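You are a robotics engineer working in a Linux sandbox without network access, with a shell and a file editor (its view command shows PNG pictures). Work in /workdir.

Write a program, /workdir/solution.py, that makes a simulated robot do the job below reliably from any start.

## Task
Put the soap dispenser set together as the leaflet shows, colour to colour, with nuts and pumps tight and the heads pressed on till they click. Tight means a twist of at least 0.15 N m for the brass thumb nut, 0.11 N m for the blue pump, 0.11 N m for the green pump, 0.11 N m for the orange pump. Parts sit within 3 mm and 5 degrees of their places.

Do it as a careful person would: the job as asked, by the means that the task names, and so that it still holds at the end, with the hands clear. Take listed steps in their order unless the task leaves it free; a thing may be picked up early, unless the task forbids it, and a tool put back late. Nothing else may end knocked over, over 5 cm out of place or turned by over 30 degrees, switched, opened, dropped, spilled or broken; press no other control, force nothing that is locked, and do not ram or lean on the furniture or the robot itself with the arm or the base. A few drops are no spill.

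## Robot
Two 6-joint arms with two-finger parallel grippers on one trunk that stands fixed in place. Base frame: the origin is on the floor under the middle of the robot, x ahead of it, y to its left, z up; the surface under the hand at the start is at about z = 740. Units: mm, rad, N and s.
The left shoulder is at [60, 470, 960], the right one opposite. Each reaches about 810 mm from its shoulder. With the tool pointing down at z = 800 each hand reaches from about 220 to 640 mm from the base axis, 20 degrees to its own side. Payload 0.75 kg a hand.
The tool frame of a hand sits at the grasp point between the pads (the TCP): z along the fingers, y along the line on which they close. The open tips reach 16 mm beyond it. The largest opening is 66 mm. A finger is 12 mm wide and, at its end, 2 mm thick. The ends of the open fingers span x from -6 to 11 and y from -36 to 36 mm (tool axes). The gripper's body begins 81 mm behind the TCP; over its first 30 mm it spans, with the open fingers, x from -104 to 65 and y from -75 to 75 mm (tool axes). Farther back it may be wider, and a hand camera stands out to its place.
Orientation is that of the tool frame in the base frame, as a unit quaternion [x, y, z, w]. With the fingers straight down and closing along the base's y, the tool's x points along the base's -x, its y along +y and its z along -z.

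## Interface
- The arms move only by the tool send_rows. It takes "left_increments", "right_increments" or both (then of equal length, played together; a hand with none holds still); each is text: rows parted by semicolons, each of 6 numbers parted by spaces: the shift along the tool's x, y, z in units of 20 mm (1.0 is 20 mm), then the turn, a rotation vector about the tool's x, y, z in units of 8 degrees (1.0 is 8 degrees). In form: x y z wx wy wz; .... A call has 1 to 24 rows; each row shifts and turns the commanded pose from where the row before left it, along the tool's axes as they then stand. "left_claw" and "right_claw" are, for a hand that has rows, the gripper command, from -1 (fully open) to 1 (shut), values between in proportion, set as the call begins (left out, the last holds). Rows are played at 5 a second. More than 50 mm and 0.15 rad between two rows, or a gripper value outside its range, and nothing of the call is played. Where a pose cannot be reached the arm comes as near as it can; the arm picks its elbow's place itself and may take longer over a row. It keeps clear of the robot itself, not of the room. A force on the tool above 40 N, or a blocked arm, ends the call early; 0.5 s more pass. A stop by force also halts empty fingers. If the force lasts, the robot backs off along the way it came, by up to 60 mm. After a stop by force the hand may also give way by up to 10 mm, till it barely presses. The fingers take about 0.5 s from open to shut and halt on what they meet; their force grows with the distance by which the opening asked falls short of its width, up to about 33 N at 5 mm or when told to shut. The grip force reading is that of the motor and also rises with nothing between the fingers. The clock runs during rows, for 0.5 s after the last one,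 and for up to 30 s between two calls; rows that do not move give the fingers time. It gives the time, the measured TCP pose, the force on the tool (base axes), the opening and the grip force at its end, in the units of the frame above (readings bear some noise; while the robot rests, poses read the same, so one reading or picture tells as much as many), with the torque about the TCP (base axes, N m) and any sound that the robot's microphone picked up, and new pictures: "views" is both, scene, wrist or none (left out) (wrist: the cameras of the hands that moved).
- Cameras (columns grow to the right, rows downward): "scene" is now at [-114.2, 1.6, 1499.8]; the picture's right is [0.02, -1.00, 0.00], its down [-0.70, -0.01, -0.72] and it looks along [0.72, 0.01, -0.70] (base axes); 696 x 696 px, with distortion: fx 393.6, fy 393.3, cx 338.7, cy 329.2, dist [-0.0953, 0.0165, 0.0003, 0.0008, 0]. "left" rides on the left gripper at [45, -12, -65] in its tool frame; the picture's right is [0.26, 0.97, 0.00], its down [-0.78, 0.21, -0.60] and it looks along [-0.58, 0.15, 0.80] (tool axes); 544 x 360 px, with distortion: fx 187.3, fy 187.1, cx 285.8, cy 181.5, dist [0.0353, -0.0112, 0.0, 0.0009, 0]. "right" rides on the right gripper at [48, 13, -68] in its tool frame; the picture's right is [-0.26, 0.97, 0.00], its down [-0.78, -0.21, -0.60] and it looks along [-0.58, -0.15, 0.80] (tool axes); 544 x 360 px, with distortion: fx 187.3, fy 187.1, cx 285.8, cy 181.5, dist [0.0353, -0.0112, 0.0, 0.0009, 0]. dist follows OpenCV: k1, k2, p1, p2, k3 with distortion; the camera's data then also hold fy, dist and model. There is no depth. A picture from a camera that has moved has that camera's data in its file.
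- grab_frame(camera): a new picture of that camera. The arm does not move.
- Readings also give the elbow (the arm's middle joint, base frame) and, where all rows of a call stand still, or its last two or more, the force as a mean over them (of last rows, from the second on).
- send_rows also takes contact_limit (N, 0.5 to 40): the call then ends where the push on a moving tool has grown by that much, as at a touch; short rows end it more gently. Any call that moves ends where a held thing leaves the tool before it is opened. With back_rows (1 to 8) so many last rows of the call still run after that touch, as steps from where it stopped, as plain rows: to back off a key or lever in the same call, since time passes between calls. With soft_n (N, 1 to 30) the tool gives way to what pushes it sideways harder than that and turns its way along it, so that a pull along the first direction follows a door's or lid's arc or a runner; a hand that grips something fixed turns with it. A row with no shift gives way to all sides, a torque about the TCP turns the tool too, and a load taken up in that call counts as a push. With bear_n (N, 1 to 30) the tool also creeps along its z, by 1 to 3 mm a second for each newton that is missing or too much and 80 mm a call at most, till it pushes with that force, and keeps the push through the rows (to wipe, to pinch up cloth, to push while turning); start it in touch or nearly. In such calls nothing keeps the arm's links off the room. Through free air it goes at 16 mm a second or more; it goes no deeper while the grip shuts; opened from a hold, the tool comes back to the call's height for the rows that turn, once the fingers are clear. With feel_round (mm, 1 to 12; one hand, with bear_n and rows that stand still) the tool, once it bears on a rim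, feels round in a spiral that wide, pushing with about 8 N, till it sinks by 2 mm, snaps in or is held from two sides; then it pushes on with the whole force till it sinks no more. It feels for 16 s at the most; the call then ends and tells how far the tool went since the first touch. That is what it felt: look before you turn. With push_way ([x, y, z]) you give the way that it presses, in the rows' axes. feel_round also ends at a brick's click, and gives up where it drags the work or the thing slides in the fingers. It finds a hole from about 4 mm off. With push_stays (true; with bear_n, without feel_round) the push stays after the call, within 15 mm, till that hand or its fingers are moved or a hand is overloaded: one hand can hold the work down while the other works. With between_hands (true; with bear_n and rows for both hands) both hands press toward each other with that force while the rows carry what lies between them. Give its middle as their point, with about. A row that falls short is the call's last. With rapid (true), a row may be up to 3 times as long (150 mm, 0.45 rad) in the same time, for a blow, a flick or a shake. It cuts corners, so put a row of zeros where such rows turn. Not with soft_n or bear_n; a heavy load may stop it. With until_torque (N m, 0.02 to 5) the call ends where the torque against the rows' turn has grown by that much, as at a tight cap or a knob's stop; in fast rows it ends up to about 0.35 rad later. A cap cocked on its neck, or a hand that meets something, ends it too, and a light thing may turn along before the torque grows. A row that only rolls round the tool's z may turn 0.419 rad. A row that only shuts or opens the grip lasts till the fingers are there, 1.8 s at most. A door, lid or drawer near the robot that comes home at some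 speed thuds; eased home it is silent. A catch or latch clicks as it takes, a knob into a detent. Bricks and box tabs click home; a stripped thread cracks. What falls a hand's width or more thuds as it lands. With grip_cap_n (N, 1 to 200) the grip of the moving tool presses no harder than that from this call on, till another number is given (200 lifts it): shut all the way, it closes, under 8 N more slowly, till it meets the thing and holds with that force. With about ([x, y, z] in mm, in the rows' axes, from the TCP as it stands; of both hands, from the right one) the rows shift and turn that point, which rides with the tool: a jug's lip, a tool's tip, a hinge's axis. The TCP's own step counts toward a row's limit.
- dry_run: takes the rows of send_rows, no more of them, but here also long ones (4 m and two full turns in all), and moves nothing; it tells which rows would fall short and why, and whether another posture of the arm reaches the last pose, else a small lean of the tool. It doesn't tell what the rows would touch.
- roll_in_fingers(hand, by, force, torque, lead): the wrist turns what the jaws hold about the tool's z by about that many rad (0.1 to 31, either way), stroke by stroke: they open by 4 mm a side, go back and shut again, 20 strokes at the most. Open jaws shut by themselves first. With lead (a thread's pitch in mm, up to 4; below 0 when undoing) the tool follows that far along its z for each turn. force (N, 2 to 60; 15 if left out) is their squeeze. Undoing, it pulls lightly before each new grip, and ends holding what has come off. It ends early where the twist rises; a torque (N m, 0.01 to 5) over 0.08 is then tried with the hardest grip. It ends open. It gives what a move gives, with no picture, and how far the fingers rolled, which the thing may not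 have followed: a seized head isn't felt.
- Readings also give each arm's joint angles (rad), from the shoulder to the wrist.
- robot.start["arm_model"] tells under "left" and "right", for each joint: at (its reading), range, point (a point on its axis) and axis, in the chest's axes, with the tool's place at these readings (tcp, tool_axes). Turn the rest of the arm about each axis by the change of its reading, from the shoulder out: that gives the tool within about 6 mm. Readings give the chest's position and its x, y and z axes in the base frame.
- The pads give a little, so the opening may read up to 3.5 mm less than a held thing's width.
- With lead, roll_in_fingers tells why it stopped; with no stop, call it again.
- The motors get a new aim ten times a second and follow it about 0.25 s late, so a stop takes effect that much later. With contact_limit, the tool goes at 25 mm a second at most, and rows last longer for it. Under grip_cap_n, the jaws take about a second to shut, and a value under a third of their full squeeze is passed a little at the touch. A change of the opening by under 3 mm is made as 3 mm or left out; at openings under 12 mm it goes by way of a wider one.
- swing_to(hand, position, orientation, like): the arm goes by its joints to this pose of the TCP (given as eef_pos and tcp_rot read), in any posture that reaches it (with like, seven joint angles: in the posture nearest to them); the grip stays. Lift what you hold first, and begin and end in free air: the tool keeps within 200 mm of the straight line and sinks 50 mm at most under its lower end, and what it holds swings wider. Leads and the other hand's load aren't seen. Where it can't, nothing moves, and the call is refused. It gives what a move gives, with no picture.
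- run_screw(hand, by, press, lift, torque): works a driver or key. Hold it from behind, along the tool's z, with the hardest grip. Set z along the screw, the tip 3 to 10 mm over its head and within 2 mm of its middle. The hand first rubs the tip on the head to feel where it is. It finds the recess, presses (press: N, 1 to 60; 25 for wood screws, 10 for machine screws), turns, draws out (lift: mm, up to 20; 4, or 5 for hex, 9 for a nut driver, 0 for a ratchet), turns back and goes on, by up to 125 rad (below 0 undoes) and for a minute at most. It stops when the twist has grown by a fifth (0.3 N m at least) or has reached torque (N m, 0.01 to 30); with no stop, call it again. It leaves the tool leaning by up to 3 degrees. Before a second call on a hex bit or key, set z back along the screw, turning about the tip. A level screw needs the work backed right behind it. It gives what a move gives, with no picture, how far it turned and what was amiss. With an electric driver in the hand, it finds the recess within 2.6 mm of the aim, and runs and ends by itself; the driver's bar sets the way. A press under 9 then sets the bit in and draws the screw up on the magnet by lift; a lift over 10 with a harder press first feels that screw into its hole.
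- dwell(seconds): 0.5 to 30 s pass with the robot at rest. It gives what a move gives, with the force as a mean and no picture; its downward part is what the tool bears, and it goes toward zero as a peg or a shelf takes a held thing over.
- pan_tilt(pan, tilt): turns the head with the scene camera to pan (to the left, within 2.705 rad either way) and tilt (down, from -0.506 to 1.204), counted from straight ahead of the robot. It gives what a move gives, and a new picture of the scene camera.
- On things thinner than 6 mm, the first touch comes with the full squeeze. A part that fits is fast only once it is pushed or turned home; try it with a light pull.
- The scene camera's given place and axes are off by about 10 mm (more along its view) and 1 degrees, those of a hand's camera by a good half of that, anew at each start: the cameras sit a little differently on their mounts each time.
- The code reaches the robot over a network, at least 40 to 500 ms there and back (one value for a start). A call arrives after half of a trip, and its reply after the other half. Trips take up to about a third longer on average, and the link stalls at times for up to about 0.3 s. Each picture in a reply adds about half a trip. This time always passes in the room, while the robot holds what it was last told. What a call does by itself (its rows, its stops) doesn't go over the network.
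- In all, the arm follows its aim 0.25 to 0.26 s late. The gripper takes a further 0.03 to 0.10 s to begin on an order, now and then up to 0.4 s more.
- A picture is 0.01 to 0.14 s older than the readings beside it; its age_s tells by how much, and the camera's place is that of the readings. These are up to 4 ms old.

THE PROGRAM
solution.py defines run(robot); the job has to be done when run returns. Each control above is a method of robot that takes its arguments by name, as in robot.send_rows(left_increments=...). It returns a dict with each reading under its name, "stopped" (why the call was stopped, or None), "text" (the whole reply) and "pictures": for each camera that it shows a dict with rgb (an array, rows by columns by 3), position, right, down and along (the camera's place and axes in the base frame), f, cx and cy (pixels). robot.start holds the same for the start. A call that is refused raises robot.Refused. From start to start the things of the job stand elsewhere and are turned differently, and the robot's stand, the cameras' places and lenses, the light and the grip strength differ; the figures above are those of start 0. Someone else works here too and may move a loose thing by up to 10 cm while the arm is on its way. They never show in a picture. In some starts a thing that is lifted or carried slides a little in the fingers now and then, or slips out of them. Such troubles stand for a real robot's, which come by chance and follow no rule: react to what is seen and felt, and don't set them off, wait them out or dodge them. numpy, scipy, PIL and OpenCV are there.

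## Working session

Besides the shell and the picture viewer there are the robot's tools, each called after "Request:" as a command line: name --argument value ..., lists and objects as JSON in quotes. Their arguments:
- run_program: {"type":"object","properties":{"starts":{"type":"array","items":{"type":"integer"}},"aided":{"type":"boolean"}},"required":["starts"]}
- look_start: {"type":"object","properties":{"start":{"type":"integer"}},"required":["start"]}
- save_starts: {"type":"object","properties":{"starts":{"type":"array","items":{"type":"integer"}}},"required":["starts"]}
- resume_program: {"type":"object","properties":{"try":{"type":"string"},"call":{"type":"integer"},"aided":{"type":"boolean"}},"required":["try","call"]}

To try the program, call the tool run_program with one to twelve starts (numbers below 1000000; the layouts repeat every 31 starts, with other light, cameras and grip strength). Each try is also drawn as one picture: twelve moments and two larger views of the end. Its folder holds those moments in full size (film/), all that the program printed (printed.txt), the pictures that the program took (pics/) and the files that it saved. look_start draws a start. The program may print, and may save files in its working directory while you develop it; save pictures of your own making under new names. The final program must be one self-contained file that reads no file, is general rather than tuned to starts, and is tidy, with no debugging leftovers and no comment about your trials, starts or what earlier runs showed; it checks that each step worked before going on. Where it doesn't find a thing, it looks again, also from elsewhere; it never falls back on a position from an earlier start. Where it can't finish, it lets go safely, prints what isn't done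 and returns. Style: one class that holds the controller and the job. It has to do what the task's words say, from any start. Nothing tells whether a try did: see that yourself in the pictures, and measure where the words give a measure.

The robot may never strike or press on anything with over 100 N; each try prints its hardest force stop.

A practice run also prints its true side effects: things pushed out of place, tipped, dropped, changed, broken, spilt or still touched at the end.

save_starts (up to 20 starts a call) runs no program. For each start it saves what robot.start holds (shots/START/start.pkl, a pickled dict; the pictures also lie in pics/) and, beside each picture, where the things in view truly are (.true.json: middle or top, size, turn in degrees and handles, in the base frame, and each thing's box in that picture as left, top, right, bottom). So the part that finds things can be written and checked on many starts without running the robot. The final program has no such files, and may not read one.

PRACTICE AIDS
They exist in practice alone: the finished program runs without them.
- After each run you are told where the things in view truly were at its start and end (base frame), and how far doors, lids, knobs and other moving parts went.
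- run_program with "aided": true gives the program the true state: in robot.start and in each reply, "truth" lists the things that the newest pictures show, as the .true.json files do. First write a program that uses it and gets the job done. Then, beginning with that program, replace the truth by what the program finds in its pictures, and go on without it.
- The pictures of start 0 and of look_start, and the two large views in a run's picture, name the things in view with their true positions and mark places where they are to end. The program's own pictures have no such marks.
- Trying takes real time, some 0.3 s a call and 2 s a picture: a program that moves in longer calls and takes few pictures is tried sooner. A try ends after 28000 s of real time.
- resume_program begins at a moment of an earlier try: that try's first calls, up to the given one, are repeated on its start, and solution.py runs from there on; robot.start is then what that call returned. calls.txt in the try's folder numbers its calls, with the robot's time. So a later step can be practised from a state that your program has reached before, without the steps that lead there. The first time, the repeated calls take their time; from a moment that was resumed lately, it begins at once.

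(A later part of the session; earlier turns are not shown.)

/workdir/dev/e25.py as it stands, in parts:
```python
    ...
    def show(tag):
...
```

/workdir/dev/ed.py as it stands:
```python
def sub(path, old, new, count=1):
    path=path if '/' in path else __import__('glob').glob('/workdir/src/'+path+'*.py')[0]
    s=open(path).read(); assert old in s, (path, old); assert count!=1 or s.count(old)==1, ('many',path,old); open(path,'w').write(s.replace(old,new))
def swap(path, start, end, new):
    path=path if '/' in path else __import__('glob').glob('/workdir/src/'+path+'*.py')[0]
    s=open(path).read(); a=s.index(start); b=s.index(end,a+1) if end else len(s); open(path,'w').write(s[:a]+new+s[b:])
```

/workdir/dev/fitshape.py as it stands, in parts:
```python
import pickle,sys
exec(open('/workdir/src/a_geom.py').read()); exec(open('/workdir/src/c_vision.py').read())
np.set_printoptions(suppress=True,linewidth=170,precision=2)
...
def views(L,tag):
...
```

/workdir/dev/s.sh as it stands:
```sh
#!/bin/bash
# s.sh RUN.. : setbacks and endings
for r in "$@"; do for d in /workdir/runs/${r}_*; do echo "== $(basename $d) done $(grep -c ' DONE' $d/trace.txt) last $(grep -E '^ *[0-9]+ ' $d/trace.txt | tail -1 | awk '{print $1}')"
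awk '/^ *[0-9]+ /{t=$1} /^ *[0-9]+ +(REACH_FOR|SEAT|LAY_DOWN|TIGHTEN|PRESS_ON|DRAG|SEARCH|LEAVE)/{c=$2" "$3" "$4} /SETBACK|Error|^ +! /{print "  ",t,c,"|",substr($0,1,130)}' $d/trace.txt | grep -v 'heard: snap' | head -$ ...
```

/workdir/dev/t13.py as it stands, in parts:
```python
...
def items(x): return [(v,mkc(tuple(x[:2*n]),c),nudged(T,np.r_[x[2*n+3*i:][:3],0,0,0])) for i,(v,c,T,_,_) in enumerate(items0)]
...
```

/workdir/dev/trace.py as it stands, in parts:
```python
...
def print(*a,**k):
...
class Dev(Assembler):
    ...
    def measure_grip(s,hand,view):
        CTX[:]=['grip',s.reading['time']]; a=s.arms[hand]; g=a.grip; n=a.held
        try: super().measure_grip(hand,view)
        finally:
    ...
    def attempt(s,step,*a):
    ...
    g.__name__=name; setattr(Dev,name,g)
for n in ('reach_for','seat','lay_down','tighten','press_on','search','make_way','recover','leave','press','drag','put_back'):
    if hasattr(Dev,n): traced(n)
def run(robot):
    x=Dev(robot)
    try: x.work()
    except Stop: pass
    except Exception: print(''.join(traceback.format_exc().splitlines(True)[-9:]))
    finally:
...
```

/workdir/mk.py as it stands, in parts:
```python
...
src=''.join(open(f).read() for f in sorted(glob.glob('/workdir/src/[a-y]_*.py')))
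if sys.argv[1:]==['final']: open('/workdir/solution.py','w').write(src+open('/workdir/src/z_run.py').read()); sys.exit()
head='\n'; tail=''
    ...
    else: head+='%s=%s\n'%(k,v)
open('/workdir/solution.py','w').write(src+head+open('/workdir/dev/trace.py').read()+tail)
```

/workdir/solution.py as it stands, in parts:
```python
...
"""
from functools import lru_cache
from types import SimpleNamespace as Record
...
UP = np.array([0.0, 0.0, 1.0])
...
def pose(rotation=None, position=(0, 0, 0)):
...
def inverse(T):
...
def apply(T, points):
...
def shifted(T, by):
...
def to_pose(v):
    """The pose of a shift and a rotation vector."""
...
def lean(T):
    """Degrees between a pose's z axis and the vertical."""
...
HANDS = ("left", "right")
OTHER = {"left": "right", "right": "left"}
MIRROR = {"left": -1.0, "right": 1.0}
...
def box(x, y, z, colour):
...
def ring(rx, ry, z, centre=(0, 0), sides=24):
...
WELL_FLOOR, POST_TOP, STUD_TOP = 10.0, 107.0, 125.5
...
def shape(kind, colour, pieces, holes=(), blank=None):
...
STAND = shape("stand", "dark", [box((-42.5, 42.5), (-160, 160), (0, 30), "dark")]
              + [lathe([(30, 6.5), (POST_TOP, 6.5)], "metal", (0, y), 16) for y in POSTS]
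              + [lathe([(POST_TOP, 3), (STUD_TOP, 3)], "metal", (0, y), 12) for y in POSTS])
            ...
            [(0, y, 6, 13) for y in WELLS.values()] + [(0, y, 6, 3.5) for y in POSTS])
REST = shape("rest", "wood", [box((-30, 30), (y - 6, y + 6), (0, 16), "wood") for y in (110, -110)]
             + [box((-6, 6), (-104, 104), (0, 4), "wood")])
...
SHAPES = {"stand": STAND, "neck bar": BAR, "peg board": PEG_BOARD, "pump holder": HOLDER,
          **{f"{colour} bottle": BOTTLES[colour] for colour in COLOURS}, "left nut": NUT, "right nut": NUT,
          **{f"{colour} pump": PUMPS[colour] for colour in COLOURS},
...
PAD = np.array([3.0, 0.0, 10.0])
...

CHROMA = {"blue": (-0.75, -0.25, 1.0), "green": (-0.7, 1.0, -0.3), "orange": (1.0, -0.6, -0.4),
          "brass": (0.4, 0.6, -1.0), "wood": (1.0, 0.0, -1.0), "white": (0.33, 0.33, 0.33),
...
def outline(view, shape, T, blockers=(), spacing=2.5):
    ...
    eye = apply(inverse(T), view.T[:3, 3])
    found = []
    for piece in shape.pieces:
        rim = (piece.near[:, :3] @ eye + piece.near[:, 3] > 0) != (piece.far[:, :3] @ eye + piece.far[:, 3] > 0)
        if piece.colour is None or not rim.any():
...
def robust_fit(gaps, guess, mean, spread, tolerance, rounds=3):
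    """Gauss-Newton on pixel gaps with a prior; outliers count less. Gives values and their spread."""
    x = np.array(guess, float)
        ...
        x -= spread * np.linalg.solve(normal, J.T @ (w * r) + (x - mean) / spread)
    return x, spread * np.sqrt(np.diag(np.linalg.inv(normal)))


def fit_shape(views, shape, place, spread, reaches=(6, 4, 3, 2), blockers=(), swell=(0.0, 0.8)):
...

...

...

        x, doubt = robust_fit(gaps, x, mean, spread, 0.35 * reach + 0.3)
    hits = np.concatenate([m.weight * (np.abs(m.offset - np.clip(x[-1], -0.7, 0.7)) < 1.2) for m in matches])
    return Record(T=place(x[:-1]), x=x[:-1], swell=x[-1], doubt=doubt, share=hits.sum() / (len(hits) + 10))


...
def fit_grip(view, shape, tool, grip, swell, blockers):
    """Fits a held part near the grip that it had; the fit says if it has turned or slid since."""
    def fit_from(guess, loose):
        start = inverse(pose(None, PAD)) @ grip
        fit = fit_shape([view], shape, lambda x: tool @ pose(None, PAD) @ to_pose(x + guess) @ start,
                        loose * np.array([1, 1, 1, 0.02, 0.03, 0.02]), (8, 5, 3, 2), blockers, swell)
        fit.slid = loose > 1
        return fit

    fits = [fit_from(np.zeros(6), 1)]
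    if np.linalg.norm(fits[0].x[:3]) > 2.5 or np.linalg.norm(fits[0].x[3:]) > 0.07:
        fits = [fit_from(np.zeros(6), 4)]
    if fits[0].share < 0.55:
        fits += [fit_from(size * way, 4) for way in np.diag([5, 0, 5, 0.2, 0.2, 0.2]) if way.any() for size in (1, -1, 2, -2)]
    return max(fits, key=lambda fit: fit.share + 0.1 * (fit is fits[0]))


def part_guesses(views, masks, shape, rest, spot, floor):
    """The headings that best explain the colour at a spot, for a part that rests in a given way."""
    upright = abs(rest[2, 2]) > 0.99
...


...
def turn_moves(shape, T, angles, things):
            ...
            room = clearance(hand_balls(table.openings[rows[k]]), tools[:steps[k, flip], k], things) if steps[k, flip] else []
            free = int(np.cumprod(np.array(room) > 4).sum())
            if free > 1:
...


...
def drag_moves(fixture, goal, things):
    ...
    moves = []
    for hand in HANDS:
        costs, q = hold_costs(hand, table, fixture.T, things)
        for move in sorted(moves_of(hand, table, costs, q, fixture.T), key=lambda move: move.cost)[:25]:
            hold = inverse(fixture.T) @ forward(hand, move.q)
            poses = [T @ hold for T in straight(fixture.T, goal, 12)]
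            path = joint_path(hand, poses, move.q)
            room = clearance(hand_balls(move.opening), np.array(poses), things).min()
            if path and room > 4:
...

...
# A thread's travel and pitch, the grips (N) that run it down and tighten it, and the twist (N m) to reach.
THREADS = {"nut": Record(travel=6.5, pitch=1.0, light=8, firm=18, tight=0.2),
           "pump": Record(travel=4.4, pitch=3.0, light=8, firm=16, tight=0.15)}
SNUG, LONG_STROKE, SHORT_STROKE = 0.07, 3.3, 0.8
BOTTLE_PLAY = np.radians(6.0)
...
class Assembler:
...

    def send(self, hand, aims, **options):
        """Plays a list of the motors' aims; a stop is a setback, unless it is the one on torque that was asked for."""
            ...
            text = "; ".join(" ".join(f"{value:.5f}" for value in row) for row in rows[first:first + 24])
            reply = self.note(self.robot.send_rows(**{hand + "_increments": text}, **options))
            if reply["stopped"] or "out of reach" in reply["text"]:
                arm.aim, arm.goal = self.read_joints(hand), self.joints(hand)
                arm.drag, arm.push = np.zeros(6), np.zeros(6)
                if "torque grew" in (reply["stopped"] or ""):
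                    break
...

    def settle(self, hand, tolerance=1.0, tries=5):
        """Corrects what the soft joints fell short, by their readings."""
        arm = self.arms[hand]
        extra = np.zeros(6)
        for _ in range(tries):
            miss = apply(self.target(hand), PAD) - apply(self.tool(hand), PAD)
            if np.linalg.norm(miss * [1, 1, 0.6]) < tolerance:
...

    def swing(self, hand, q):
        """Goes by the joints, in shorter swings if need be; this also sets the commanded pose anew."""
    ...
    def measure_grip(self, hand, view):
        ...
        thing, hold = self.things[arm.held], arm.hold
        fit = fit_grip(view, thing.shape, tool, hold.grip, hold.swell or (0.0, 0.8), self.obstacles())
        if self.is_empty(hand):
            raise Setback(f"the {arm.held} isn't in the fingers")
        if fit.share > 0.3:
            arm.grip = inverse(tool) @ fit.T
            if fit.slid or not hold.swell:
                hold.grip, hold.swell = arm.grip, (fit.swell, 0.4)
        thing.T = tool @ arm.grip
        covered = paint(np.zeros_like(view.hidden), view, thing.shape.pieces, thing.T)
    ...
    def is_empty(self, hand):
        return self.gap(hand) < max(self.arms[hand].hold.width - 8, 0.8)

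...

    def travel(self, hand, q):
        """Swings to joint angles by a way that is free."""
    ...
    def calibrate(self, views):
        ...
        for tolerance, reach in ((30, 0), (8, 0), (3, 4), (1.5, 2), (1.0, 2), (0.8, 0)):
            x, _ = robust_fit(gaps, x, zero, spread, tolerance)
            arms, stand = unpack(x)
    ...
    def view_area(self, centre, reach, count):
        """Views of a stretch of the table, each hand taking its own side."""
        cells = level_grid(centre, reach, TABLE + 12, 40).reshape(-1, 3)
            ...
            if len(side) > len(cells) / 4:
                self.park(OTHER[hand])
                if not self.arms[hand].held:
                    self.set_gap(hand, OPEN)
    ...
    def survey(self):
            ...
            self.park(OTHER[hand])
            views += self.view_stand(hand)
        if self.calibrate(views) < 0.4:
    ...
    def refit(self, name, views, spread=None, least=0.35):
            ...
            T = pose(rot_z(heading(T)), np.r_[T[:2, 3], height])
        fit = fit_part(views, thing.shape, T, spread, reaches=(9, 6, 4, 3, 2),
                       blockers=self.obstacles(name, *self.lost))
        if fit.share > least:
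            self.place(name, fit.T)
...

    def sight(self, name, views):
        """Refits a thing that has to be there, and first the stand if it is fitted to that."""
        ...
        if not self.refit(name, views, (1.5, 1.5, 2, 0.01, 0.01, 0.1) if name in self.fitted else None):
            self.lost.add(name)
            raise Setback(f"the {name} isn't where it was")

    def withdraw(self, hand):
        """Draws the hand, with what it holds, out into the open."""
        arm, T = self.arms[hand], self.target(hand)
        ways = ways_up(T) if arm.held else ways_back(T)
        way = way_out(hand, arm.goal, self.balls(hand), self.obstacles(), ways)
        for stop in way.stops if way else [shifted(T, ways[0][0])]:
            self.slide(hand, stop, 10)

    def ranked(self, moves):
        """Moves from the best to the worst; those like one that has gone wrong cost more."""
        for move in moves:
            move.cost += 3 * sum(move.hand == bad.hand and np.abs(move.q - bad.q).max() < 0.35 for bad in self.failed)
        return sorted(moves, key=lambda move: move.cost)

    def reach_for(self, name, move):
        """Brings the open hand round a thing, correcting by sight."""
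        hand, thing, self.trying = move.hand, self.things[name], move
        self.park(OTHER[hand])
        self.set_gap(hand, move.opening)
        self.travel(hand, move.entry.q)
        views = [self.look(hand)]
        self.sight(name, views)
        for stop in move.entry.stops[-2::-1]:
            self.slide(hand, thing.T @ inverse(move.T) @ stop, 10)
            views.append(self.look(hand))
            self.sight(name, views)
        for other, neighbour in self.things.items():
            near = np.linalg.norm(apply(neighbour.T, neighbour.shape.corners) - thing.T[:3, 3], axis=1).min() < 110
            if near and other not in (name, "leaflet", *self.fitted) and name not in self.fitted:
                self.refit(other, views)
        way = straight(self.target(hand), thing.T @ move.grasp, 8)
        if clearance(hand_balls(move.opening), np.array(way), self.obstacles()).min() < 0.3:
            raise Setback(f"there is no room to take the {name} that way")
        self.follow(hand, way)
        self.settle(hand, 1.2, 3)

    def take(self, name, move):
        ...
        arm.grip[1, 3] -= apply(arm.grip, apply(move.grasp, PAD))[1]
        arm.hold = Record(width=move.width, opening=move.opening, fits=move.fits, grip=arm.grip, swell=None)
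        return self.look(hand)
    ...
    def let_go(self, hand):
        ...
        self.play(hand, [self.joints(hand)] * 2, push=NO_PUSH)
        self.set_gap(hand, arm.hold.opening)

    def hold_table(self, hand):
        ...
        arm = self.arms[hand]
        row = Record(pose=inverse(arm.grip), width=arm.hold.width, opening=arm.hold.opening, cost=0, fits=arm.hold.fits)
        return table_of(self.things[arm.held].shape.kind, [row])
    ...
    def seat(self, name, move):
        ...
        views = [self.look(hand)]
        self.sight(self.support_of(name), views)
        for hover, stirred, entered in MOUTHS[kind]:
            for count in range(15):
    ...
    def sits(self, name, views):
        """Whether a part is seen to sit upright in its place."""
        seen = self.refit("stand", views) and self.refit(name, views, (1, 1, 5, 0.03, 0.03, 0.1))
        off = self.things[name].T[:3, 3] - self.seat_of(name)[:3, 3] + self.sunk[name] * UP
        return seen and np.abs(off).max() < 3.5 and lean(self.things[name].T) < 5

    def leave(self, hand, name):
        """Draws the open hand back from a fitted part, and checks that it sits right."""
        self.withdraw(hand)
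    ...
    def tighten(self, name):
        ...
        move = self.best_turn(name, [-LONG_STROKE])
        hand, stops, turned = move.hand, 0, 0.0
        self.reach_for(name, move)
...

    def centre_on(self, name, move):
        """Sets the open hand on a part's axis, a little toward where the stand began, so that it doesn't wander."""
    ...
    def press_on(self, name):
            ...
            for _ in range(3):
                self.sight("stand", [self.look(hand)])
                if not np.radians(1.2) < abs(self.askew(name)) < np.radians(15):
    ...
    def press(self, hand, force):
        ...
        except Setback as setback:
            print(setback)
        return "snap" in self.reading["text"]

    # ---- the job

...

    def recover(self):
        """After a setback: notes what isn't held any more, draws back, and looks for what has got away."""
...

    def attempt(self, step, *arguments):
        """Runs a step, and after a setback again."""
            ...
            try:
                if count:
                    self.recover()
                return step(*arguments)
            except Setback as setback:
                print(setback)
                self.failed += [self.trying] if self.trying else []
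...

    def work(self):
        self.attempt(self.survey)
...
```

```bash
cd /workdir && cat > /tmp/e1.py <<'E'
exec(open('/workdir/dev/ed.py').read())
sub('c_vision','"green": (-0.7, 1.0, -0.3)','"green": (-1.2, 1.6, -0.55)')
sub('c_vision','''    found = []
    for piece in shape.pieces:
        rim =''','''    found = [(np.zeros((0, 3)),) * 3 + (np.zeros(0, object),)]
    for piece in shape.pieces:
        rim =''')
sub('c_vision','''    return Record(T=place(x[:-1]), x=x[:-1], swell=x[-1], doubt=doubt, share=hits.sum() / (len(hits) + 10))''',
'''    expected = max(len(hits) + 10, (shape.high - shape.low).max() / 4)
    return Record(T=place(x[:-1]), x=x[:-1], swell=x[-1], share=hits.sum() / expected)''')
sub('c_vision','x, doubt = robust_fit(','x = robust_fit(')
sub('c_vision','''    return x, spread * np.sqrt(np.diag(np.linalg.inv(normal)))''','    return x')
sub('c_vision',' Gives values and their spread.','')
sub('f_survey','x, _ = robust_fit(','x = robust_fit(')
sub('b_shapes','''REST = shape(''','''FRAME = shape("stand", "dark", STAND.pieces + [box((-21, 21), (-158, 158), (POST_TOP, POST_TOP + 6), "metal")])
REST = shape(''')
swap('c_wsearch','    def fit_from(guess, loose):','def part_guesses','''    def fit_from(guess, loose):
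        start = inverse(pose(None, PAD)) @ grip
        fit = fit_shape([view], shape, lambda x: tool @ pose(None, PAD) @ to_pose(x + guess) @ start,
                        loose * np.array([1, 1, 1, 0.02, 0.03, 0.02]), (12, 8, 5, 3, 2)[loose == 1:], blockers, swell)
        fit.slid = loose > 1
        return fit

    fits = [fit_from(np.zeros(6), 1)]
    if np.linalg.norm(fits[0].x[:3]) > 2.5 or np.linalg.norm(fits[0].x[3:]) > 0.07:
        fits = [fit_from(np.zeros(6), 4)]
    if fits[0].share < 0.55:
        fits += [fit_from(size * way, 4) for way in np.diag([5, 0, 5, 0.2, 0, 0.2]) if way.any() for size in (1, -1, 2, -2)]
        fits += [fit_from(turn * np.eye(6)[4], 4) for turn in np.arange(-0.6, 0.61, 0.075)]
    return max(fits, key=lambda fit: fit.share + 0.1 * (fit is fits[0]))


''')
sub('d_plan','np.array(room) > 4).sum()','np.array(room) > 2).sum()')
# motion
sub('e_motion','''THREADS = {"nut": Record(travel=6.5, pitch=1.0, light=8, firm=18, tight=0.2),
           "pump": Record(travel=4.4, pitch=3.0, light=8, firm=16, tight=0.15)}
SNUG, LONG_STROKE, SHORT_STROKE = 0.07,''','''THREADS = {"nut": Record(travel=6.5, pitch=1.0, light=12, firm=18, firmest=30, tight=0.2),
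           "pump": Record(travel=4.4, pitch=3.0, light=9, firm=15, firmest=24, tight=0.15)}
SNUG, LONG_STROKE, SHORT_STROKE = 0.06,''')
sub('e_motion','''            reply = self.note(self.robot.send_rows(**{hand + "_increments": text}, **options))
            if reply["stopped"] or "out of reach" in reply["text"]:
                arm.aim, arm.goal = self.read_joints(hand), self.joints(hand)
                arm.drag, arm.push = np.zeros(6), np.zeros(6)
''','''            reply = self.note(self.robot.send_rows(**{hand + "_increments": text}, **options))
            if reply["stopped"] or "out of reach" in reply["text"]:
                self.note_stop(hand)
''')
sub('e_motion','''    def send(self, hand''','''    def note_stop(self, hand):
        """A stop leaves the motors aiming at about where the arm has got to; the next swing makes that exact."""
        arm = self.arms[hand]
        arm.goal, arm.drag, arm.push = self.joints(hand), np.zeros(6), np.zeros(6)
        arm.aim = self.command_for(hand, arm.goal)

    def send(self, hand''')
sub('e_motion','''                    arm.aim, arm.goal = self.read_joints(hand), self.joints(hand)
''','''                    self.note_stop(hand)
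''')
sub('e_motion','''        """Corrects what the soft joints fell short, by their readings."""''','''        """Corrects what the soft joints fell short, by their readings; much of that means an obstacle."""''')
swap('e_motion','''        for _ in range(tries):
            miss =''','    def swing(','''        for count in range(4):
            miss = np.linalg.norm((apply(self.target(hand), PAD) - apply(self.tool(hand), PAD)) * [1, 1, 0.6])
            if miss < 1.2 or count == 3:
                break
            short = arm.goal - self.joints(hand)
            extra = (extra + 0.5 * np.clip(short, -0.008, 0.008)) * (arm.drag * np.sign(short) > 0.9)
            arm.drag = np.clip(short / 0.002, -1, 1)
            self.send(hand, [self.command_for(hand, arm.goal) + extra])
        if miss > 5:
            raise Setback(f"something is in the {hand} hand's way")

''')
sub('e_motion','def settle(self, hand, tolerance=1.0, tries=5):','def settle(self, hand):')
sub('g_handling','self.settle(hand, 1.2, 3)','self.settle(hand)')
sub('e_motion','''        fit = fit_grip(view, thing.shape, tool, hold.grip, hold.swell or (0.0, 0.8), self.obstacles())
        if self.is_empty(hand):
            raise Setback(f"the {arm.held} isn't in the fingers")
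        if fit.share > 0.3:
''','''        if self.is_empty(hand):
            raise Setback(f"the {arm.held} isn't in the fingers")
        if arm.held not in ORDER:
            return
        fit = fit_grip(view, thing.shape, tool, hold.grip, hold.swell or (0.0, 0.8), self.obstacles())
        if fit.share > 0.3:
''')
swap('e_motion','    def travel(self',None,'''    def withdraw(self, hand):
        """Draws the hand, with what it holds, out into the open."""
        arm, T = self.arms[hand], self.target(hand)
        ways = ways_up(T) if arm.held else ways_back(T)
        way = (way_out(hand, arm.goal, self.balls(hand), self.obstacles(), ways)
               or way_out(hand, arm.goal, self.balls(hand), [], ways))
        if way is None:
            self.swing(hand, raised(hand, arm.goal, STANDOFF))
        for stop in way.stops if way else ():
            self.slide(hand, stop, 10)

    def swing_clear(self, hand, q):
        """Swings to joint angles by a way that is free, if need be after drawing back."""
        for count in range(2):
            if count:
                self.withdraw(hand)
            way = route(hand, self.arms[hand].goal, q, self.balls(hand), self.obstacles(), self.floor)
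            for stop in way or ():
                self.swing(hand, stop)
            if way:
                return
        raise Setback(f"the {hand} arm has no free way")

    def park(self, hand):
        if np.abs(self.arms[hand].goal - PARKED).max() > 0.1:
            self.swing_clear(hand, PARKED)

    def travel(self, hand, q):
        """Goes to joint angles, with the other arm out of the way."""
        self.park(OTHER[hand])
        self.swing_clear(hand, q)
''')
swap('g_handling','    def withdraw(self','    def ranked','')
# survey
sub('f_survey','''        for hand in HANDS:
            side = cells[MIRROR[hand] * cells[:, 1] < 30]
            if len(side) > len(cells) / 4:
                self.park(OTHER[hand])
                if not self.arms[hand].held:
                    self.set_gap(hand, OPEN)
''','''        for hand in [hand for hand in HANDS if not self.arms[hand].held]:
            side = cells if self.arms[OTHER[hand]].held else cells[MIRROR[hand] * cells[:, 1] < 30]
            if len(side) > len(cells) / 4:
                self.set_gap(hand, OPEN)
''')
sub('f_survey','''each hand taking its own side."""''','''each empty hand taking its own side."""''')
sub('f_survey','''            self.park(OTHER[hand])
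            views += self.view_stand(hand)''','''            views += self.view_stand(hand)''')
# handling
sub('g_handling','''        fit = fit_part(views, thing.shape, T, spread, reaches=(9, 6, 4, 3, 2),
                       blockers=self.obstacles(name, *self.lost))
''','''        barred = name == "stand" and "neck bar" in self.fitted and "neck bar" not in self.lost
        fit = fit_part(views, FRAME if barred else thing.shape, T, spread, reaches=(9, 6, 4, 3, 2),
                       blockers=self.obstacles(name, *self.lost, *["neck bar"] * barred))
''')
swap('g_handling','    def sight(self','    def ranked','''    def glimpse(self, name, views):
        """Refits a thing, and first the stand if it is fitted to that; False if it doesn't show."""
        if name not in self.fitted:
            return self.refit(name, views)
        self.refit("stand", views)
        return self.refit(name, views, (1.5, 1.5, 2, 0.01, 0.01, 0.1))

    def sight(self, name, views):
        """Refits a thing that has to be there."""
        if not self.glimpse(name, views):
            self.lost.update([name] + ["stand"] * (name in self.fitted))
            self.trying = None
            raise Setback(f"the {name} isn't where it was")

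    def peek(self, hand, name, view):
        """A view from a little aside, where the held part hides less of a thing."""
        thing, T = self.things[name], self.target(hand)

        def shown(way):
            moved = Record(**{**vars(view), "T": shifted(view.T, way)})
            return len(outline(moved, thing.shape, thing.T, self.obstacles(name))[0])

        for way in sorted(ring(65, 65, 10, sides=8), key=shown, reverse=True):
            if way_out(hand, self.arms[hand].goal, self.balls(hand), self.obstacles(), [[way]]):
                self.slide(hand, shifted(T, way), 12)
                view = self.look(hand)
                self.slide(hand, T, 12)
                break
        return view

''')
sub('g_handling','''        self.park(OTHER[hand])
        self.set_gap(hand, move.opening)''','''        self.set_gap(hand, move.opening)''')
sub('g_handling','''        views = [self.look(hand)]
        self.sight(self.support_of(name), views)
        for hover''','''        support, views = self.support_of(name), [self.look(hand)]
        if kind == "bar" or not self.glimpse(support, views):
            views.append(self.peek(hand, support, views[0]))
            self.sight(support, views)
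        for hover''')
sub('g_handling','''                    self.sight(self.support_of(name), views)
''','''                    self.glimpse(support, views)
''')
sub('g_handling','''        seen = self.refit("stand", views) and self.refit(name, views, (1, 1, 5, 0.03, 0.03, 0.1))
        off = self.things[name].T[:3, 3] - self.seat_of(name)[:3, 3] + self.sunk[name] * UP
        return seen and np.abs(off).max() < 3.5 and lean(self.things[name].T) < 5
''','''        self.refit("stand", views)
        seen = self.refit(name, views, (1, 1, 5, 0.03, 0.03, 0.1))
        off = self.things[name].T[:3, 3] - self.seat_of(name)[:3, 3] + self.sunk[name] * UP
        entered = MOUTHS[SHAPES[name].kind][-1][2]
        return seen and np.abs(off[:2]).max() < 3.5 and abs(off[2]) < max(entered, 4) and lean(self.things[name].T) < 5
''')
sub('g_handling','''            self.lost.add(name)
            raise Setback(f"the {name} doesn't seem''','''            self.lost.update((name, "stand"))
            raise Setback(f"the {name} doesn't seem''')
swap('g_handling','        hand, stops, turned = move.hand','    def centre_on','''        hand, stops, turned, firm = move.hand, 0, 0.0, thread.firm
        self.reach_for(name, move)
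        while turned < 4 * np.pi * thread.travel / thread.pitch:
            self.centre_on(name, move)
            self.set_gap(hand, 0, grip_cap_n=firm if stops else thread.light)
            if self.gap(hand) < move.width - 6:
                raise Setback(f"the fingers miss the {name}")
            stroke = max(move.angle, -SHORT_STROKE) if stops else move.angle
            angle = self.swing_round(hand, thing.T[:3, 3], stroke, SHORT_STROKE / 23.5 if stops else 0.14,
                                     until_torque=thread.tight if stops else SNUG)
            if stops and not self.reading["stopped"]:
                firm = min(1.25 * firm, thread.firmest)
            stops = stops + 1 if self.reading["stopped"] else 0
            turned -= angle
            self.sunk[name] = min(self.sunk[name] - angle * thread.pitch / (2 * np.pi), thread.travel)
            if stops > 2 and self.sunk[name] < thread.travel / 3 and not self.failed:
                raise Setback(f"the {name} stops too early")
            if stops > 2:
                return self.finish_turning(name, move)
            self.set_gap(hand, move.opening)
            if stops:
                self.swing(hand, self.joints(hand))
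            self.swing_round(hand, thing.T[:3, 3], -angle)
        raise Setback(f"the {name} doesn't get tight")

''')
sub('g_handling','''        self.set_gap(hand, move.opening)
        self.sunk[name] = THREADS''','''        self.set_gap(hand, move.opening)
        self.swing(hand, self.joints(hand))
        self.sunk[name] = THREADS''')
sub('g_handling','self.sight("stand", [self.look(hand)])','self.refit("stand", [self.look(hand)])')
# job
swap('h_job','    def recover(self','    def attempt','''    def free_hands(self):
        """Notes what isn't held any more, lets go of what is fixed, and draws the hands back from it."""
        for hand, arm in self.arms.items():
            if np.abs(arm.goal - PARKED).max() < 0.1 and not arm.held:
                continue
            self.play(hand, [self.joints(hand)] * 3, push=NO_PUSH)
            if arm.held:
                self.things[arm.held].T = self.tool(hand) @ arm.grip
                if self.is_empty(hand):
                    self.lost.add(arm.held)
                    arm.held = None
                elif arm.held in self.fitted or arm.held not in ORDER:
                    self.let_go(hand)
            if not arm.held and self.gap(hand) < 32:
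                self.set_gap(hand, self.gap(hand) + SLACK)
            self.swing(hand, self.joints(hand))
            if clearance(self.balls(hand), self.target(hand)[None], self.obstacles())[0] < 15:
                self.withdraw(hand)

    def recover(self):
        """After a setback: gets the hands clear and looks for what has got away."""
        self.free_hands()
        for name in sorted(self.lost, key=list(SHAPES).index):
            self.search(name)

''')
sub('h_job','''            try:
                if count:
                    self.recover()
                return step(*arguments)
            except Setback as setback:''','''            self.trying = None
            try:
                if count:
                    self.recover()
                return step(*arguments)
            except (Setback, ValueError, self.robot.Refused) as setback:''')
E
python /tmp/e1.py
./mk.py TRIES=6 && python -c "
import ast,sys; ast.parse(open('/workdir/solution.py').read())" && python -m pyflakes solution.py 2>&1 | head
```

```text
python3.13: No module named pyflakes
```

```bash
cd /workdir && cat > /tmp/e2.py <<'E'
exec(open('/workdir/dev/ed.py').read())
sub('g_handling','''        arm.hold = Record(width=move.width, opening=move.opening, fits=move.fits, grip=arm.grip, swell=None)''',
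'''        arm.hold = Record(move=move, grip=arm.grip, swell=None)''')
sub('g_handling','self.set_gap(hand, arm.hold.opening)','self.set_gap(hand, arm.hold.move.opening)')
sub('g_handling','''        row = Record(pose=inverse(arm.grip), width=arm.hold.width, opening=arm.hold.opening, cost=0, fits=arm.hold.fits)''',
'''        row = Record(**{**vars(arm.hold.move), "pose": inverse(arm.grip), "cost": 0})''')
sub('e_motion','self.arms[hand].hold.width - 8','self.arms[hand].hold.move.width - 8')
swap('h_job','    def work(self',None,'''    def assemble(self):
        self.attempt(self.survey)
        for name in ORDER[4:]:
            self.attempt(self.keep_in_reach, name)
        for name in ORDER:
            self.attempt(self.fit, name)

    def rest_arms(self):
        """Puts down what a hand still holds, and parks both."""
        for hand, arm in self.arms.items():
            if arm.held:
                self.lay_down(self.stopover(hand) or arm.hold.move)
            self.park(hand)

    def work(self):
        """Does the job; where it can't, it leaves all in a safe state and says what is left."""
        left = []
        try:
            self.assemble()
        except Setback as setback:
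            left.append(f"{setback}; not fitted: " + ", ".join(name for name in ORDER if name not in self.done))
            self.lost.clear()
            with suppress(Setback):
                self.free_hands()
        for step in [(self.rest_arms,)] + [(self.put_back, name) for name in self.dragged] + [(self.rest_arms,)]:
            try:
                self.attempt(*step)
            except Setback as setback:
                left.append(str(setback))
        print("Not done: " + "; ".join(left) if left else "The set is put together.")
''')
sub('h_job','''                print(setback)
                self.failed += [self.trying] if self.trying else []
        raise Setback("that went wrong too often")''','''                print(setback)
                reason = str(setback)
                self.failed += [self.trying] if self.trying else []
        raise Setback(reason)''')
sub('a_geom','from functools import','from contextlib import suppress\nfrom functools import')
open('/workdir/src/z_run.py','w').write('''

def run(robot):
    Assembler(robot).work()
''')
sub('dev/trace.py','''    except Stop: pass''','''    except Stop: pass''')
sub('dev/trace.py','''        CTX[:]=['grip',s.reading['time']]; a=s.arms[hand]; g=a.grip; n=a.held
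''','''        CTX[:]=['grip',s.reading['time']]; a=s.arms[hand]; g=a.grip; n=a.held; FITS.append(('',0,0))
''')
sub('dev/trace.py',"for n in ('reach_for',","for n in ('peek','reach_for',")
E
python /tmp/e2.py && ./mk.py TRIES=6 && cat > dev/lint.py <<'E'
import ast,sys,builtins
src=open(sys.argv[1]).read(); t=ast.parse(src)
defined=set(dir(builtins)); used={}
for n in ast.walk(t):
    if isinstance(n,(ast.FunctionDef,ast.ClassDef)): defined.add(n.name)
    elif isinstance(n,ast.arg): defined.add(n.arg)
    elif isinstance(n,ast.alias): defined.add(n.asname or n.name)
    elif isinstance(n,ast.ExceptHandler) and n.name: defined.add(n.name)
    elif isinstance(n,ast.Name):
        if isinstance(n.ctx,ast.Store): defined.add(n.id)
        else: used[n.id]=n.lineno
    elif isinstance(n,ast.Attribute): used['.'+n.attr]=n.lineno
print('undefined',[k for k in used if k[0]!='.' and k not in defined])
print('unused',[k for k in defined-set(dir(builtins)) if k not in used and '.'+k not in used])
meths={n.name for n in ast.walk(t) if isinstance(n,ast.FunctionDef)}
print('self calls missing',{n.func.attr for n in ast.walk(t) if isinstance(n,ast.Call) and isinstance(n.func,ast.Attribute) and getattr(n.func.value,'id','')=='self' and n.func.attr not in meths})
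print('long',[i+1 for i,l in enumerate(src.split('\n')) if len(l)>130], 'lines',src.count('\n'))
E
./mk.py final && python dev/lint.py solution.py; ./mk.py TRIES=6
```

```text
undefined []
unused ['__init__', '_', 'NECK_TOP', 'run']
self calls missing set()
long [1773] lines 2198
```

Request:
run_program --starts '[40,37,31,33,34,35,38,43,32,36]' --aided true

```text
start 40: the simulator could not run this start; take another

start 37: the simulator could not run this start; take another

start 31: the simulator could not run this start; take another

start 33: the simulator could not run this start; take another

start 34: the simulator could not run this start; take another

start 35: the program ran to its end; ended at 1007 s after 497 calls; force stops 0; side effects: ds holder was pushed out of place; ds nut1 is still touched; ds nut1 does not stay where it was left; picture: runs/048_start35/film.png
truly, at the start (base frame, mm): neck bar middle [344.0, 144.0, 759.0], turned -99.0 degrees; blue dispenser bottle middle [494.0, 442.0, 800.0], turned -137.0 degrees; green dispenser bottle middle [705.0, 491.0, 800.0], turned -24.0 degrees; orange dispenser bottle middle [356.0, 366.0, 800.0], turned -91.0 degrees; brass thumb nut middle [339.0, 460.0, 748.0], turned 77.0 degrees; brass thumb nut middle [478.0, 342.0, 748.0], turned 67.0 degrees; blue pump middle [703.0, -167.0, 754.0], turned 2.0 degrees; blue pump head middle [311.0, -130.0, 751.0], turned -20.0 degrees; green pump middle [668.0, -116.0, 753.0], turned -5.0 degrees; green pump head middle [313.0, -65.0, 751.0], turned 65.0 degrees; orange pump middle [441.0, 61.0, 754.0], turned 80.0 degrees; orange pump head middle [600.0, 20.0, 751.0], turned 48.0 degrees; peg board middle [398.0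, -160.0, 752.0], turned -90.0 degrees; bar rest middle [344.0, 144.0, 748.0], turned -99.0 degrees; dispenser stand middle [518.0, 150.0, 803.0], turned -90.0 degrees; pump holder middle [589.0, -187.0, 794.0], turned -95.0 degrees
truly, at the end (base frame, mm): neck bar middle [508.0, 151.0, 850.0], turned -86.0 degrees; blue dispenser bottle middle [502.0, 237.0, 810.0], turned -84.0 degrees; green dispenser bottle middle [508.0, 152.0, 810.0], turned -85.0 degrees; orange dispenser bottle middle [514.0, 68.0, 810.0], turned -87.0 degrees; brass thumb nut middle [498.0, 295.0, 862.0], turned 9.0 degrees; brass thumb nut middle [518.0, 8.0, 906.0], turned 137.0 degrees; blue pump middle [703.0, -167.0, 754.0], turned 2.0 degrees; blue pump head middle [311.0, -130.0, 751.0], turned -20.0 degrees; green pump middle [650.0, -132.0, 754.0], turned -75.0 degrees; green pump head middle [313.0, -65.0, 751.0], turned 65.0 degrees; orange pump middle [441.0, 61.0, 754.0], turned 80.0 degrees; orange pump head middle [611.0, 430.0, 751.0], turned -180.0 degrees; dispenser stand middle [507.0, 153.0, 803.0], turned -86.0 degrees; pump holder middle [494.0, -207.0, 794.0], turned -77.0 degrees; peg board middle [398.0, -160.0, 752.0], turned -90.0 degrees; bar rest middle [345.0, 144.0, 748.0], turned -99.0 degrees
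5 done; real 1545

start 38: the simulator could not run this start; take another

start 43: the simulator could not run this start; take another

start 32: the simulator could not run this start; take another

start 36: the program ran to its end; ended at 811 s after 377 calls; force stops 0; side effects: none; picture: runs/048_start36/film.png
truly, at the start (base frame, mm): neck bar middle [302.0, 144.0, 759.0], turned -76.0 degrees; blue dispenser bottle middle [430.0, 312.0, 800.0], turned 101.0 degrees; green dispenser bottle middle [545.0, 374.0, 800.0], turned 24.0 degrees; orange dispenser bottle middle [317.0, 514.0, 800.0], turned 99.0 degrees; brass thumb nut middle [264.0, 363.0, 748.0], turned 23.0 degrees; brass thumb nut middle [583.0, 161.0, 748.0], turned 94.0 degrees; blue pump middle [590.0, -279.0, 754.0], turned -127.0 degrees; blue pump head middle [393.0, -432.0, 751.0], turned 64.0 degrees; green pump middle [547.0, -63.0, 754.0], turned -102.0 degrees; green pump head middle [275.0, -195.0, 751.0], turned -87.0 degrees; orange pump middle [415.0, -189.0, 757.0], turned 178.0 degrees; orange pump head middle [255.0, -310.0, 751.0], turned -101.0 degrees; bar rest middle [302.0, 144.0, 748.0], turned -76.0 degrees; dispenser stand middle [468.0, 50.0, 803.0], turned -90.0 degrees; peg board middle [348.0, -260.0, 752.0], turned -90.0 degrees; pump holder middle [482.0, -301.0, 794.0], turned -92.0 degrees
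truly, at the end (base frame, mm): neck bar middle [463.0, 51.0, 850.0], turned -88.0 degrees; blue dispenser bottle middle [459.0, 138.0, 810.0], turned 93.0 degrees; green dispenser bottle middle [463.0, 52.0, 810.0], turned -90.0 degrees; orange dispenser bottle middle [465.0, -33.0, 810.0], turned -87.0 degrees; brass thumb nut middle [457.0, 195.0, 862.0], turned 70.0 degrees; brass thumb nut middle [583.0, 161.0, 748.0], turned 94.0 degrees; blue pump middle [590.0, -279.0, 754.0], turned -127.0 degrees; blue pump head middle [393.0, -432.0, 751.0], turned 64.0 degrees; green pump middle [547.0, -63.0, 754.0], turned -102.0 degrees; green pump head middle [275.0, -195.0, 751.0], turned -87.0 degrees; orange pump middle [415.0, -189.0, 757.0], turned 178.0 degrees; orange pump head middle [255.0, -310.0, 751.0], turned -101.0 degrees; dispenser stand middle [462.0, 53.0, 803.0], turned -88.0 degrees; bar rest middle [302.0, 144.0, 748.0], turned -76.0 degrees; leaflet middle [784.0, -58.0, 873.0], turned -87.0 degrees
5 done; real 1353
```

```bash
cd /workdir; ls runs | tail -12; N=14 dev/s.sh 048 | cut -c1-170; tail -n 22 runs/048_start35/trace.txt | cut -c1-170; tail -n 22 runs/048_start36/trace.txt | cut -c1-170; df -h /workdir | tail -1; du -sh runs; free -m
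```

```text
047_start7
047_start9
048_start31
048_start32
048_start33
048_start34
048_start35
048_start36
048_start37
048_start38
048_start40
048_start43
== 048_start31 done 0 last 
== 048_start32 done 0 last 
== 048_start33 done 0 last 
== 048_start34 done 0 last 
== 048_start35 done 5 last 1007
   605 LEAVE left left | SETBACK the left nut doesn't seem to sit right
   1007 SEAT right nut | KeyError: 139836037636512
== 048_start36 done 5 last 810
   810 REACH_FOR right nut | KeyError: 140598292619920
== 048_start37 done 0 last 
== 048_start38 done 0 last 
== 048_start40 done 0 last 
== 048_start43 done 0 last 
 969  LEAVE left left nut
 974   refit stand 0.87/0.1 d [ 0.2 -0.3 -0.4] err [ 3.6 -2.5 -0.3] l0/0
 974   refit left nut 0.83/0.5 d [ 0.6 -0.2 -2.9] err [ 3.6  0.6 -3.4] l1/0
 974 DONE left nut [  0.9  -0.7 122. ] yaw 95.0 tilt 0 stand [507.0, 153.0] -86.0 real 1519
 974 REACH_FOR right nut left c3 w24 tilt35 e1.54
 985  refit right nut 0.82/0.3 d [ 0.7 -0.4  0.4] err [ 2.9 -0.3  0.1] l0/0
 988  refit right nut 0.85/0.2 d [0.5 0.9 0.9] err [3.4 0.6 1.1] l0/0
 988  refit stand 0.70/-0.0 d [-0.   1.   0.1] err [ 3.5 -1.5 -0.2] l0/0
 996 grip 0.61/0.4 gap 23.5 d [ 1.1 -0.3 -0.6] [-0.  1.  0.] err [3.  0.5 0.2] l1/1
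1000 grip 0.83/0.4 gap 23.5 d [ 0.5 -0.1 -0.7] [-0.  1.  0.] err [3.8 1.9 0.2] l2/0
1000 SEAT right nut left c1 w24 tilt37 e1.17
1007  grip 0.74/0.4 gap 23.5 d [-0.1  0.2  0.3] [-0.  0.  0.] err [1.9 0.2 0.9] l1/2
    try: ok=super().refit(name,views,*a,**k)
            ~~~~~~~~~~~~~^^^^^^^^^^^^^^^^^^^
  File "solution.py", line 1678, in refit
    fit = fit_part(views, FRAME if barred else thing.shape, T, spread, reaches=(9, 6, 4, 3, 2),
                   blockers=self.obstacles(name, *self.lost, *["neck bar"] * barred))
  File "solution.py", line 2216, in g
    LOG.append(dict(tag=tag,ctx=CTX[0],view=c,shape=SHN[id(shape)],T=fit.T,share=fit.share,args=[x for x in a if isinstance(x,np.ndarray)],time=CTX[1]))
                                                    ~~~^^^^^^^^^^^
KeyError: 139836037636512

 726  turn -46/-46 0.2 gap 24.8/22 [  1.    0.1 123. ] yaw 117.0 tilt 0 stand [463.0, 52.0] -88.0 
 764  turn -128/-189 0.06 gap 24.2/12 [ -1.    0.1 122. ] yaw 163.0 tilt 0 stand [462.0, 52.0] -88.0 
 777  turn -3/-46 0.2 gap 24.8/26 [ -1.    0.1 122. ] yaw 160.0 tilt 0 stand [462.0, 52.0] -88.0 
 782  turn 3/3  gap 35.8/0 [ -1.    0.1 122. ] yaw 160.0 tilt 0 stand [462.0, 52.0] -88.0 
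 789  turn -2/-46 0.2 gap 24.5/26 [ -0.   -0.9 122. ] yaw 158.0 tilt 0 stand [462.0, 53.0] -88.0 
 792  LEAVE left left nut
 797   refit stand 0.87/0.2 d [ 0.4 -0.2  0.3] err [1.2 1.1 0.1] l0/0
 797   refit left nut 0.82/0.4 d [ 0.2  0.2 -3.9] err [ 0.9  4.  -4. ] l1/0
 797 DONE left nut [ -0.   -0.9 122. ] yaw 158.0 tilt 0 stand [462.0, 53.0] -88.0 real 1343
 797 REACH_FOR right nut left c3 w24 tilt45 e1.09
 807  refit right nut 0.78/0.1 d [-0.   0.4  0.3] err [0.4 2.7 0. ] l0/0
 810  refit right nut 0.82/0.1 d [-0.1  0.6  0.3] err [0.4 3.2 0.4] l0/0
    try: ok=super().refit(name,views,*a,**k)
            ~~~~~~~~~~~~~^^^^^^^^^^^^^^^^^^^
  File "solution.py", line 1678, in refit
    fit = fit_part(views, FRAME if barred else thing.shape, T, spread, reaches=(9, 6, 4, 3, 2),
                   blockers=self.obstacles(name, *self.lost, *["neck bar"] * barred))
  File "solution.py", line 2216, in g
    LOG.append(dict(tag=tag,ctx=CTX[0],view=c,shape=SHN[id(shape)],T=fit.T,share=fit.share,args=[x for x in a if isinstance(x,np.ndarray)],time=CTX[1]))
                                                    ~~~^^^^^^^^^^^
KeyError: 140598292619920

/dev/vda        252G  4.4G   77G   6% /
2.9G	runs
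               total        used        free      shared  buff/cache   available
Mem:            3984         319        3707          13         163        3665
Swap:              0           0           0
```

```bash
cd /workdir && for s in 31 32 33 34 37 38 40 43; do echo == $s; ls runs/048_start$s; tail -n 3 runs/048_start$s/{printed.txt,calls.txt,trace.txt} 2>/dev/null | cut -c1-200; done | head -70; awk '$1>=520 && $1<=980' runs/048_start35/trace.txt | grep -v 'grip ' | cut -c1-140 | head -90
```

```text
== 31
pics
printed.txt
solution.py
trace.txt
==> runs/048_start31/printed.txt <==

==> runs/048_start31/trace.txt <==
== 32
pics
printed.txt
solution.py
trace.txt
==> runs/048_start32/printed.txt <==

==> runs/048_start32/trace.txt <==
== 33
pics
printed.txt
solution.py
trace.txt
==> runs/048_start33/printed.txt <==

==> runs/048_start33/trace.txt <==
== 34
pics
printed.txt
solution.py
trace.txt
==> runs/048_start34/printed.txt <==

==> runs/048_start34/trace.txt <==
== 37
pics
printed.txt
solution.py
trace.txt
==> runs/048_start37/printed.txt <==

==> runs/048_start37/trace.txt <==
== 38
pics
printed.txt
solution.py
trace.txt
==> runs/048_start38/printed.txt <==

==> runs/048_start38/trace.txt <==
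== 40
pics
printed.txt
solution.py
trace.txt
==> runs/048_start40/printed.txt <==

==> runs/048_start40/trace.txt <==
== 43
pics
printed.txt
solution.py
trace.txt
==> runs/048_start43/printed.txt <==

==> runs/048_start43/trace.txt <==
 524  peck [ 5.6 -4.9 21.3]
 530  peck [ 3.9 -5.1 19.7]
 536  peck [ 6.5 -7.3 19.4]
 539  refit stand 0.57/0.0 d [-0.1  0.  -0. ] err [ 3.2  4.5 -0.2] l0/0
 544  peck [ 4.6 -5.4 20.2]
 550  peck [-0.8 -4.7  5.3]
 555  LEAVE left neck bar
 560   refit stand 0.74/0.1 d [ 0.5 -5.5  0.6] err [ 4.1 -0.9  0.4] l0/0
 560   refit neck bar 0.70/-0.0 d [ 0.  -1.1  0.2] err [ 3.4 -1.   0.8] l0/0
 560 DONE neck bar [  1.  -1. 110.] yaw 0.0 tilt 0 stand [518.0, 150.0] -90.0 real 1090
 560 REACH_FOR left nut left c3 w24 tilt10 e2.45
 568  refit left nut 0.86/0.2 d [ 0.9 -0.1 -0.3] err [ 1.9 -1.1  0. ] l0/0
 571  refit left nut 0.93/0.3 d [ 0.1  0.1 -0.3] err [ 2.  -1.  -0.3] l0/0
 581 SEAT left nut left c1 w24 tilt11 e1.54
 584  refit stand 0.73/0.0 d [ 0.1 -1.3 -0.5] err [ 3.8 -2.3 -0.2] l0/0
 588  refit stand 0.76/0.6 d [ 0.8  0.5 -1.5] err [ 4.5 -2.  -1.7] l0/0
 592  peck [ 2.7 -0.2  5.9]
 596  peck [-1.   1.2 -0.1]
 600  LEAVE left left nut
 605   refit stand 0.66/-0.9 d [-0.1  1.9  2.6] err [4.7 0.1 0.9] l0/0
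 605   refit left nut 0.86/0.4 d [-0.3 -1.9 -4.6] err [ 5.3 -1.6 -3.7] l1/0
 605 RECOVER
 608  SEARCH stand
 631  SEARCH left nut
 650   refit stand 0.83/0.0 d [-0.8 -0.2 -0.5] err [ 2.7 -1.7 -0.6] l1/0
 650   refit left nut 0.93/0.2 d [-1.   0.6 -1.3] err [ 2.8 -1.4 -1.2] l1/0
 650 TIGHTEN left nut
 650  REACH_FOR left nut left c3 w24 tilt1 e1.33 turn-189
 656   refit stand 0.88/0.2 d [1.  0.1 0.1] err [ 3.5 -1.4 -0.4] l0/0
 656   refit left nut 0.86/0.3 d [0.2 0.4 0.7] err [ 3.7 -0.5 -0.8] l0/0
 658   refit stand 0.92/0.1 d [-0.4 -0.1 -0.1] err [ 3.4 -1.5 -0.5] l1/0
 658   refit left nut 0.89/0.3 d [-0.1  0.4 -0.9] err [ 3.6 -0.2 -1.7] l0/0
 883  turn -14/-189 0.06 gap 23.8/9 [  0.5   0.2 123. ] yaw 62.0 tilt 0 stand [509.0, 152.0] -87.0 
 899  turn -46/-46 0.2 gap 24.8/15 [ -0.5   0.2 123. ] yaw 18.0 tilt 0 stand [509.0, 152.0] -87.0 
 936  turn -117/-189 0.06 gap 23.8/10 [  0.9  -0.7 122. ] yaw 95.0 tilt 0 stand [508.0, 153.0] -86.0 
 952  turn -26/-46 0.2 gap 23.5/18 [  0.9  -0.7 122. ] yaw 95.0 tilt 0 stand [507.0, 153.0] -86.0 
 966  turn -28/-46 0.2 gap 23.5/19 [  0.9  -0.7 122. ] yaw 95.0 tilt 0 stand [507.0, 153.0] -86.0 
 969  LEAVE left left nut
 974   refit stand 0.87/0.1 d [ 0.2 -0.3 -0.4] err [ 3.6 -2.5 -0.3] l0/0
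 974   refit left nut 0.83/0.5 d [ 0.6 -0.2 -2.9] err [ 3.6  0.6 -3.4] l1/0
 974 DONE left nut [  0.9  -0.7 122. ] yaw 95.0 tilt 0 stand [507.0, 153.0] -86.0 real 1519
 974 REACH_FOR right nut left c3 w24 tilt35 e1.54
```

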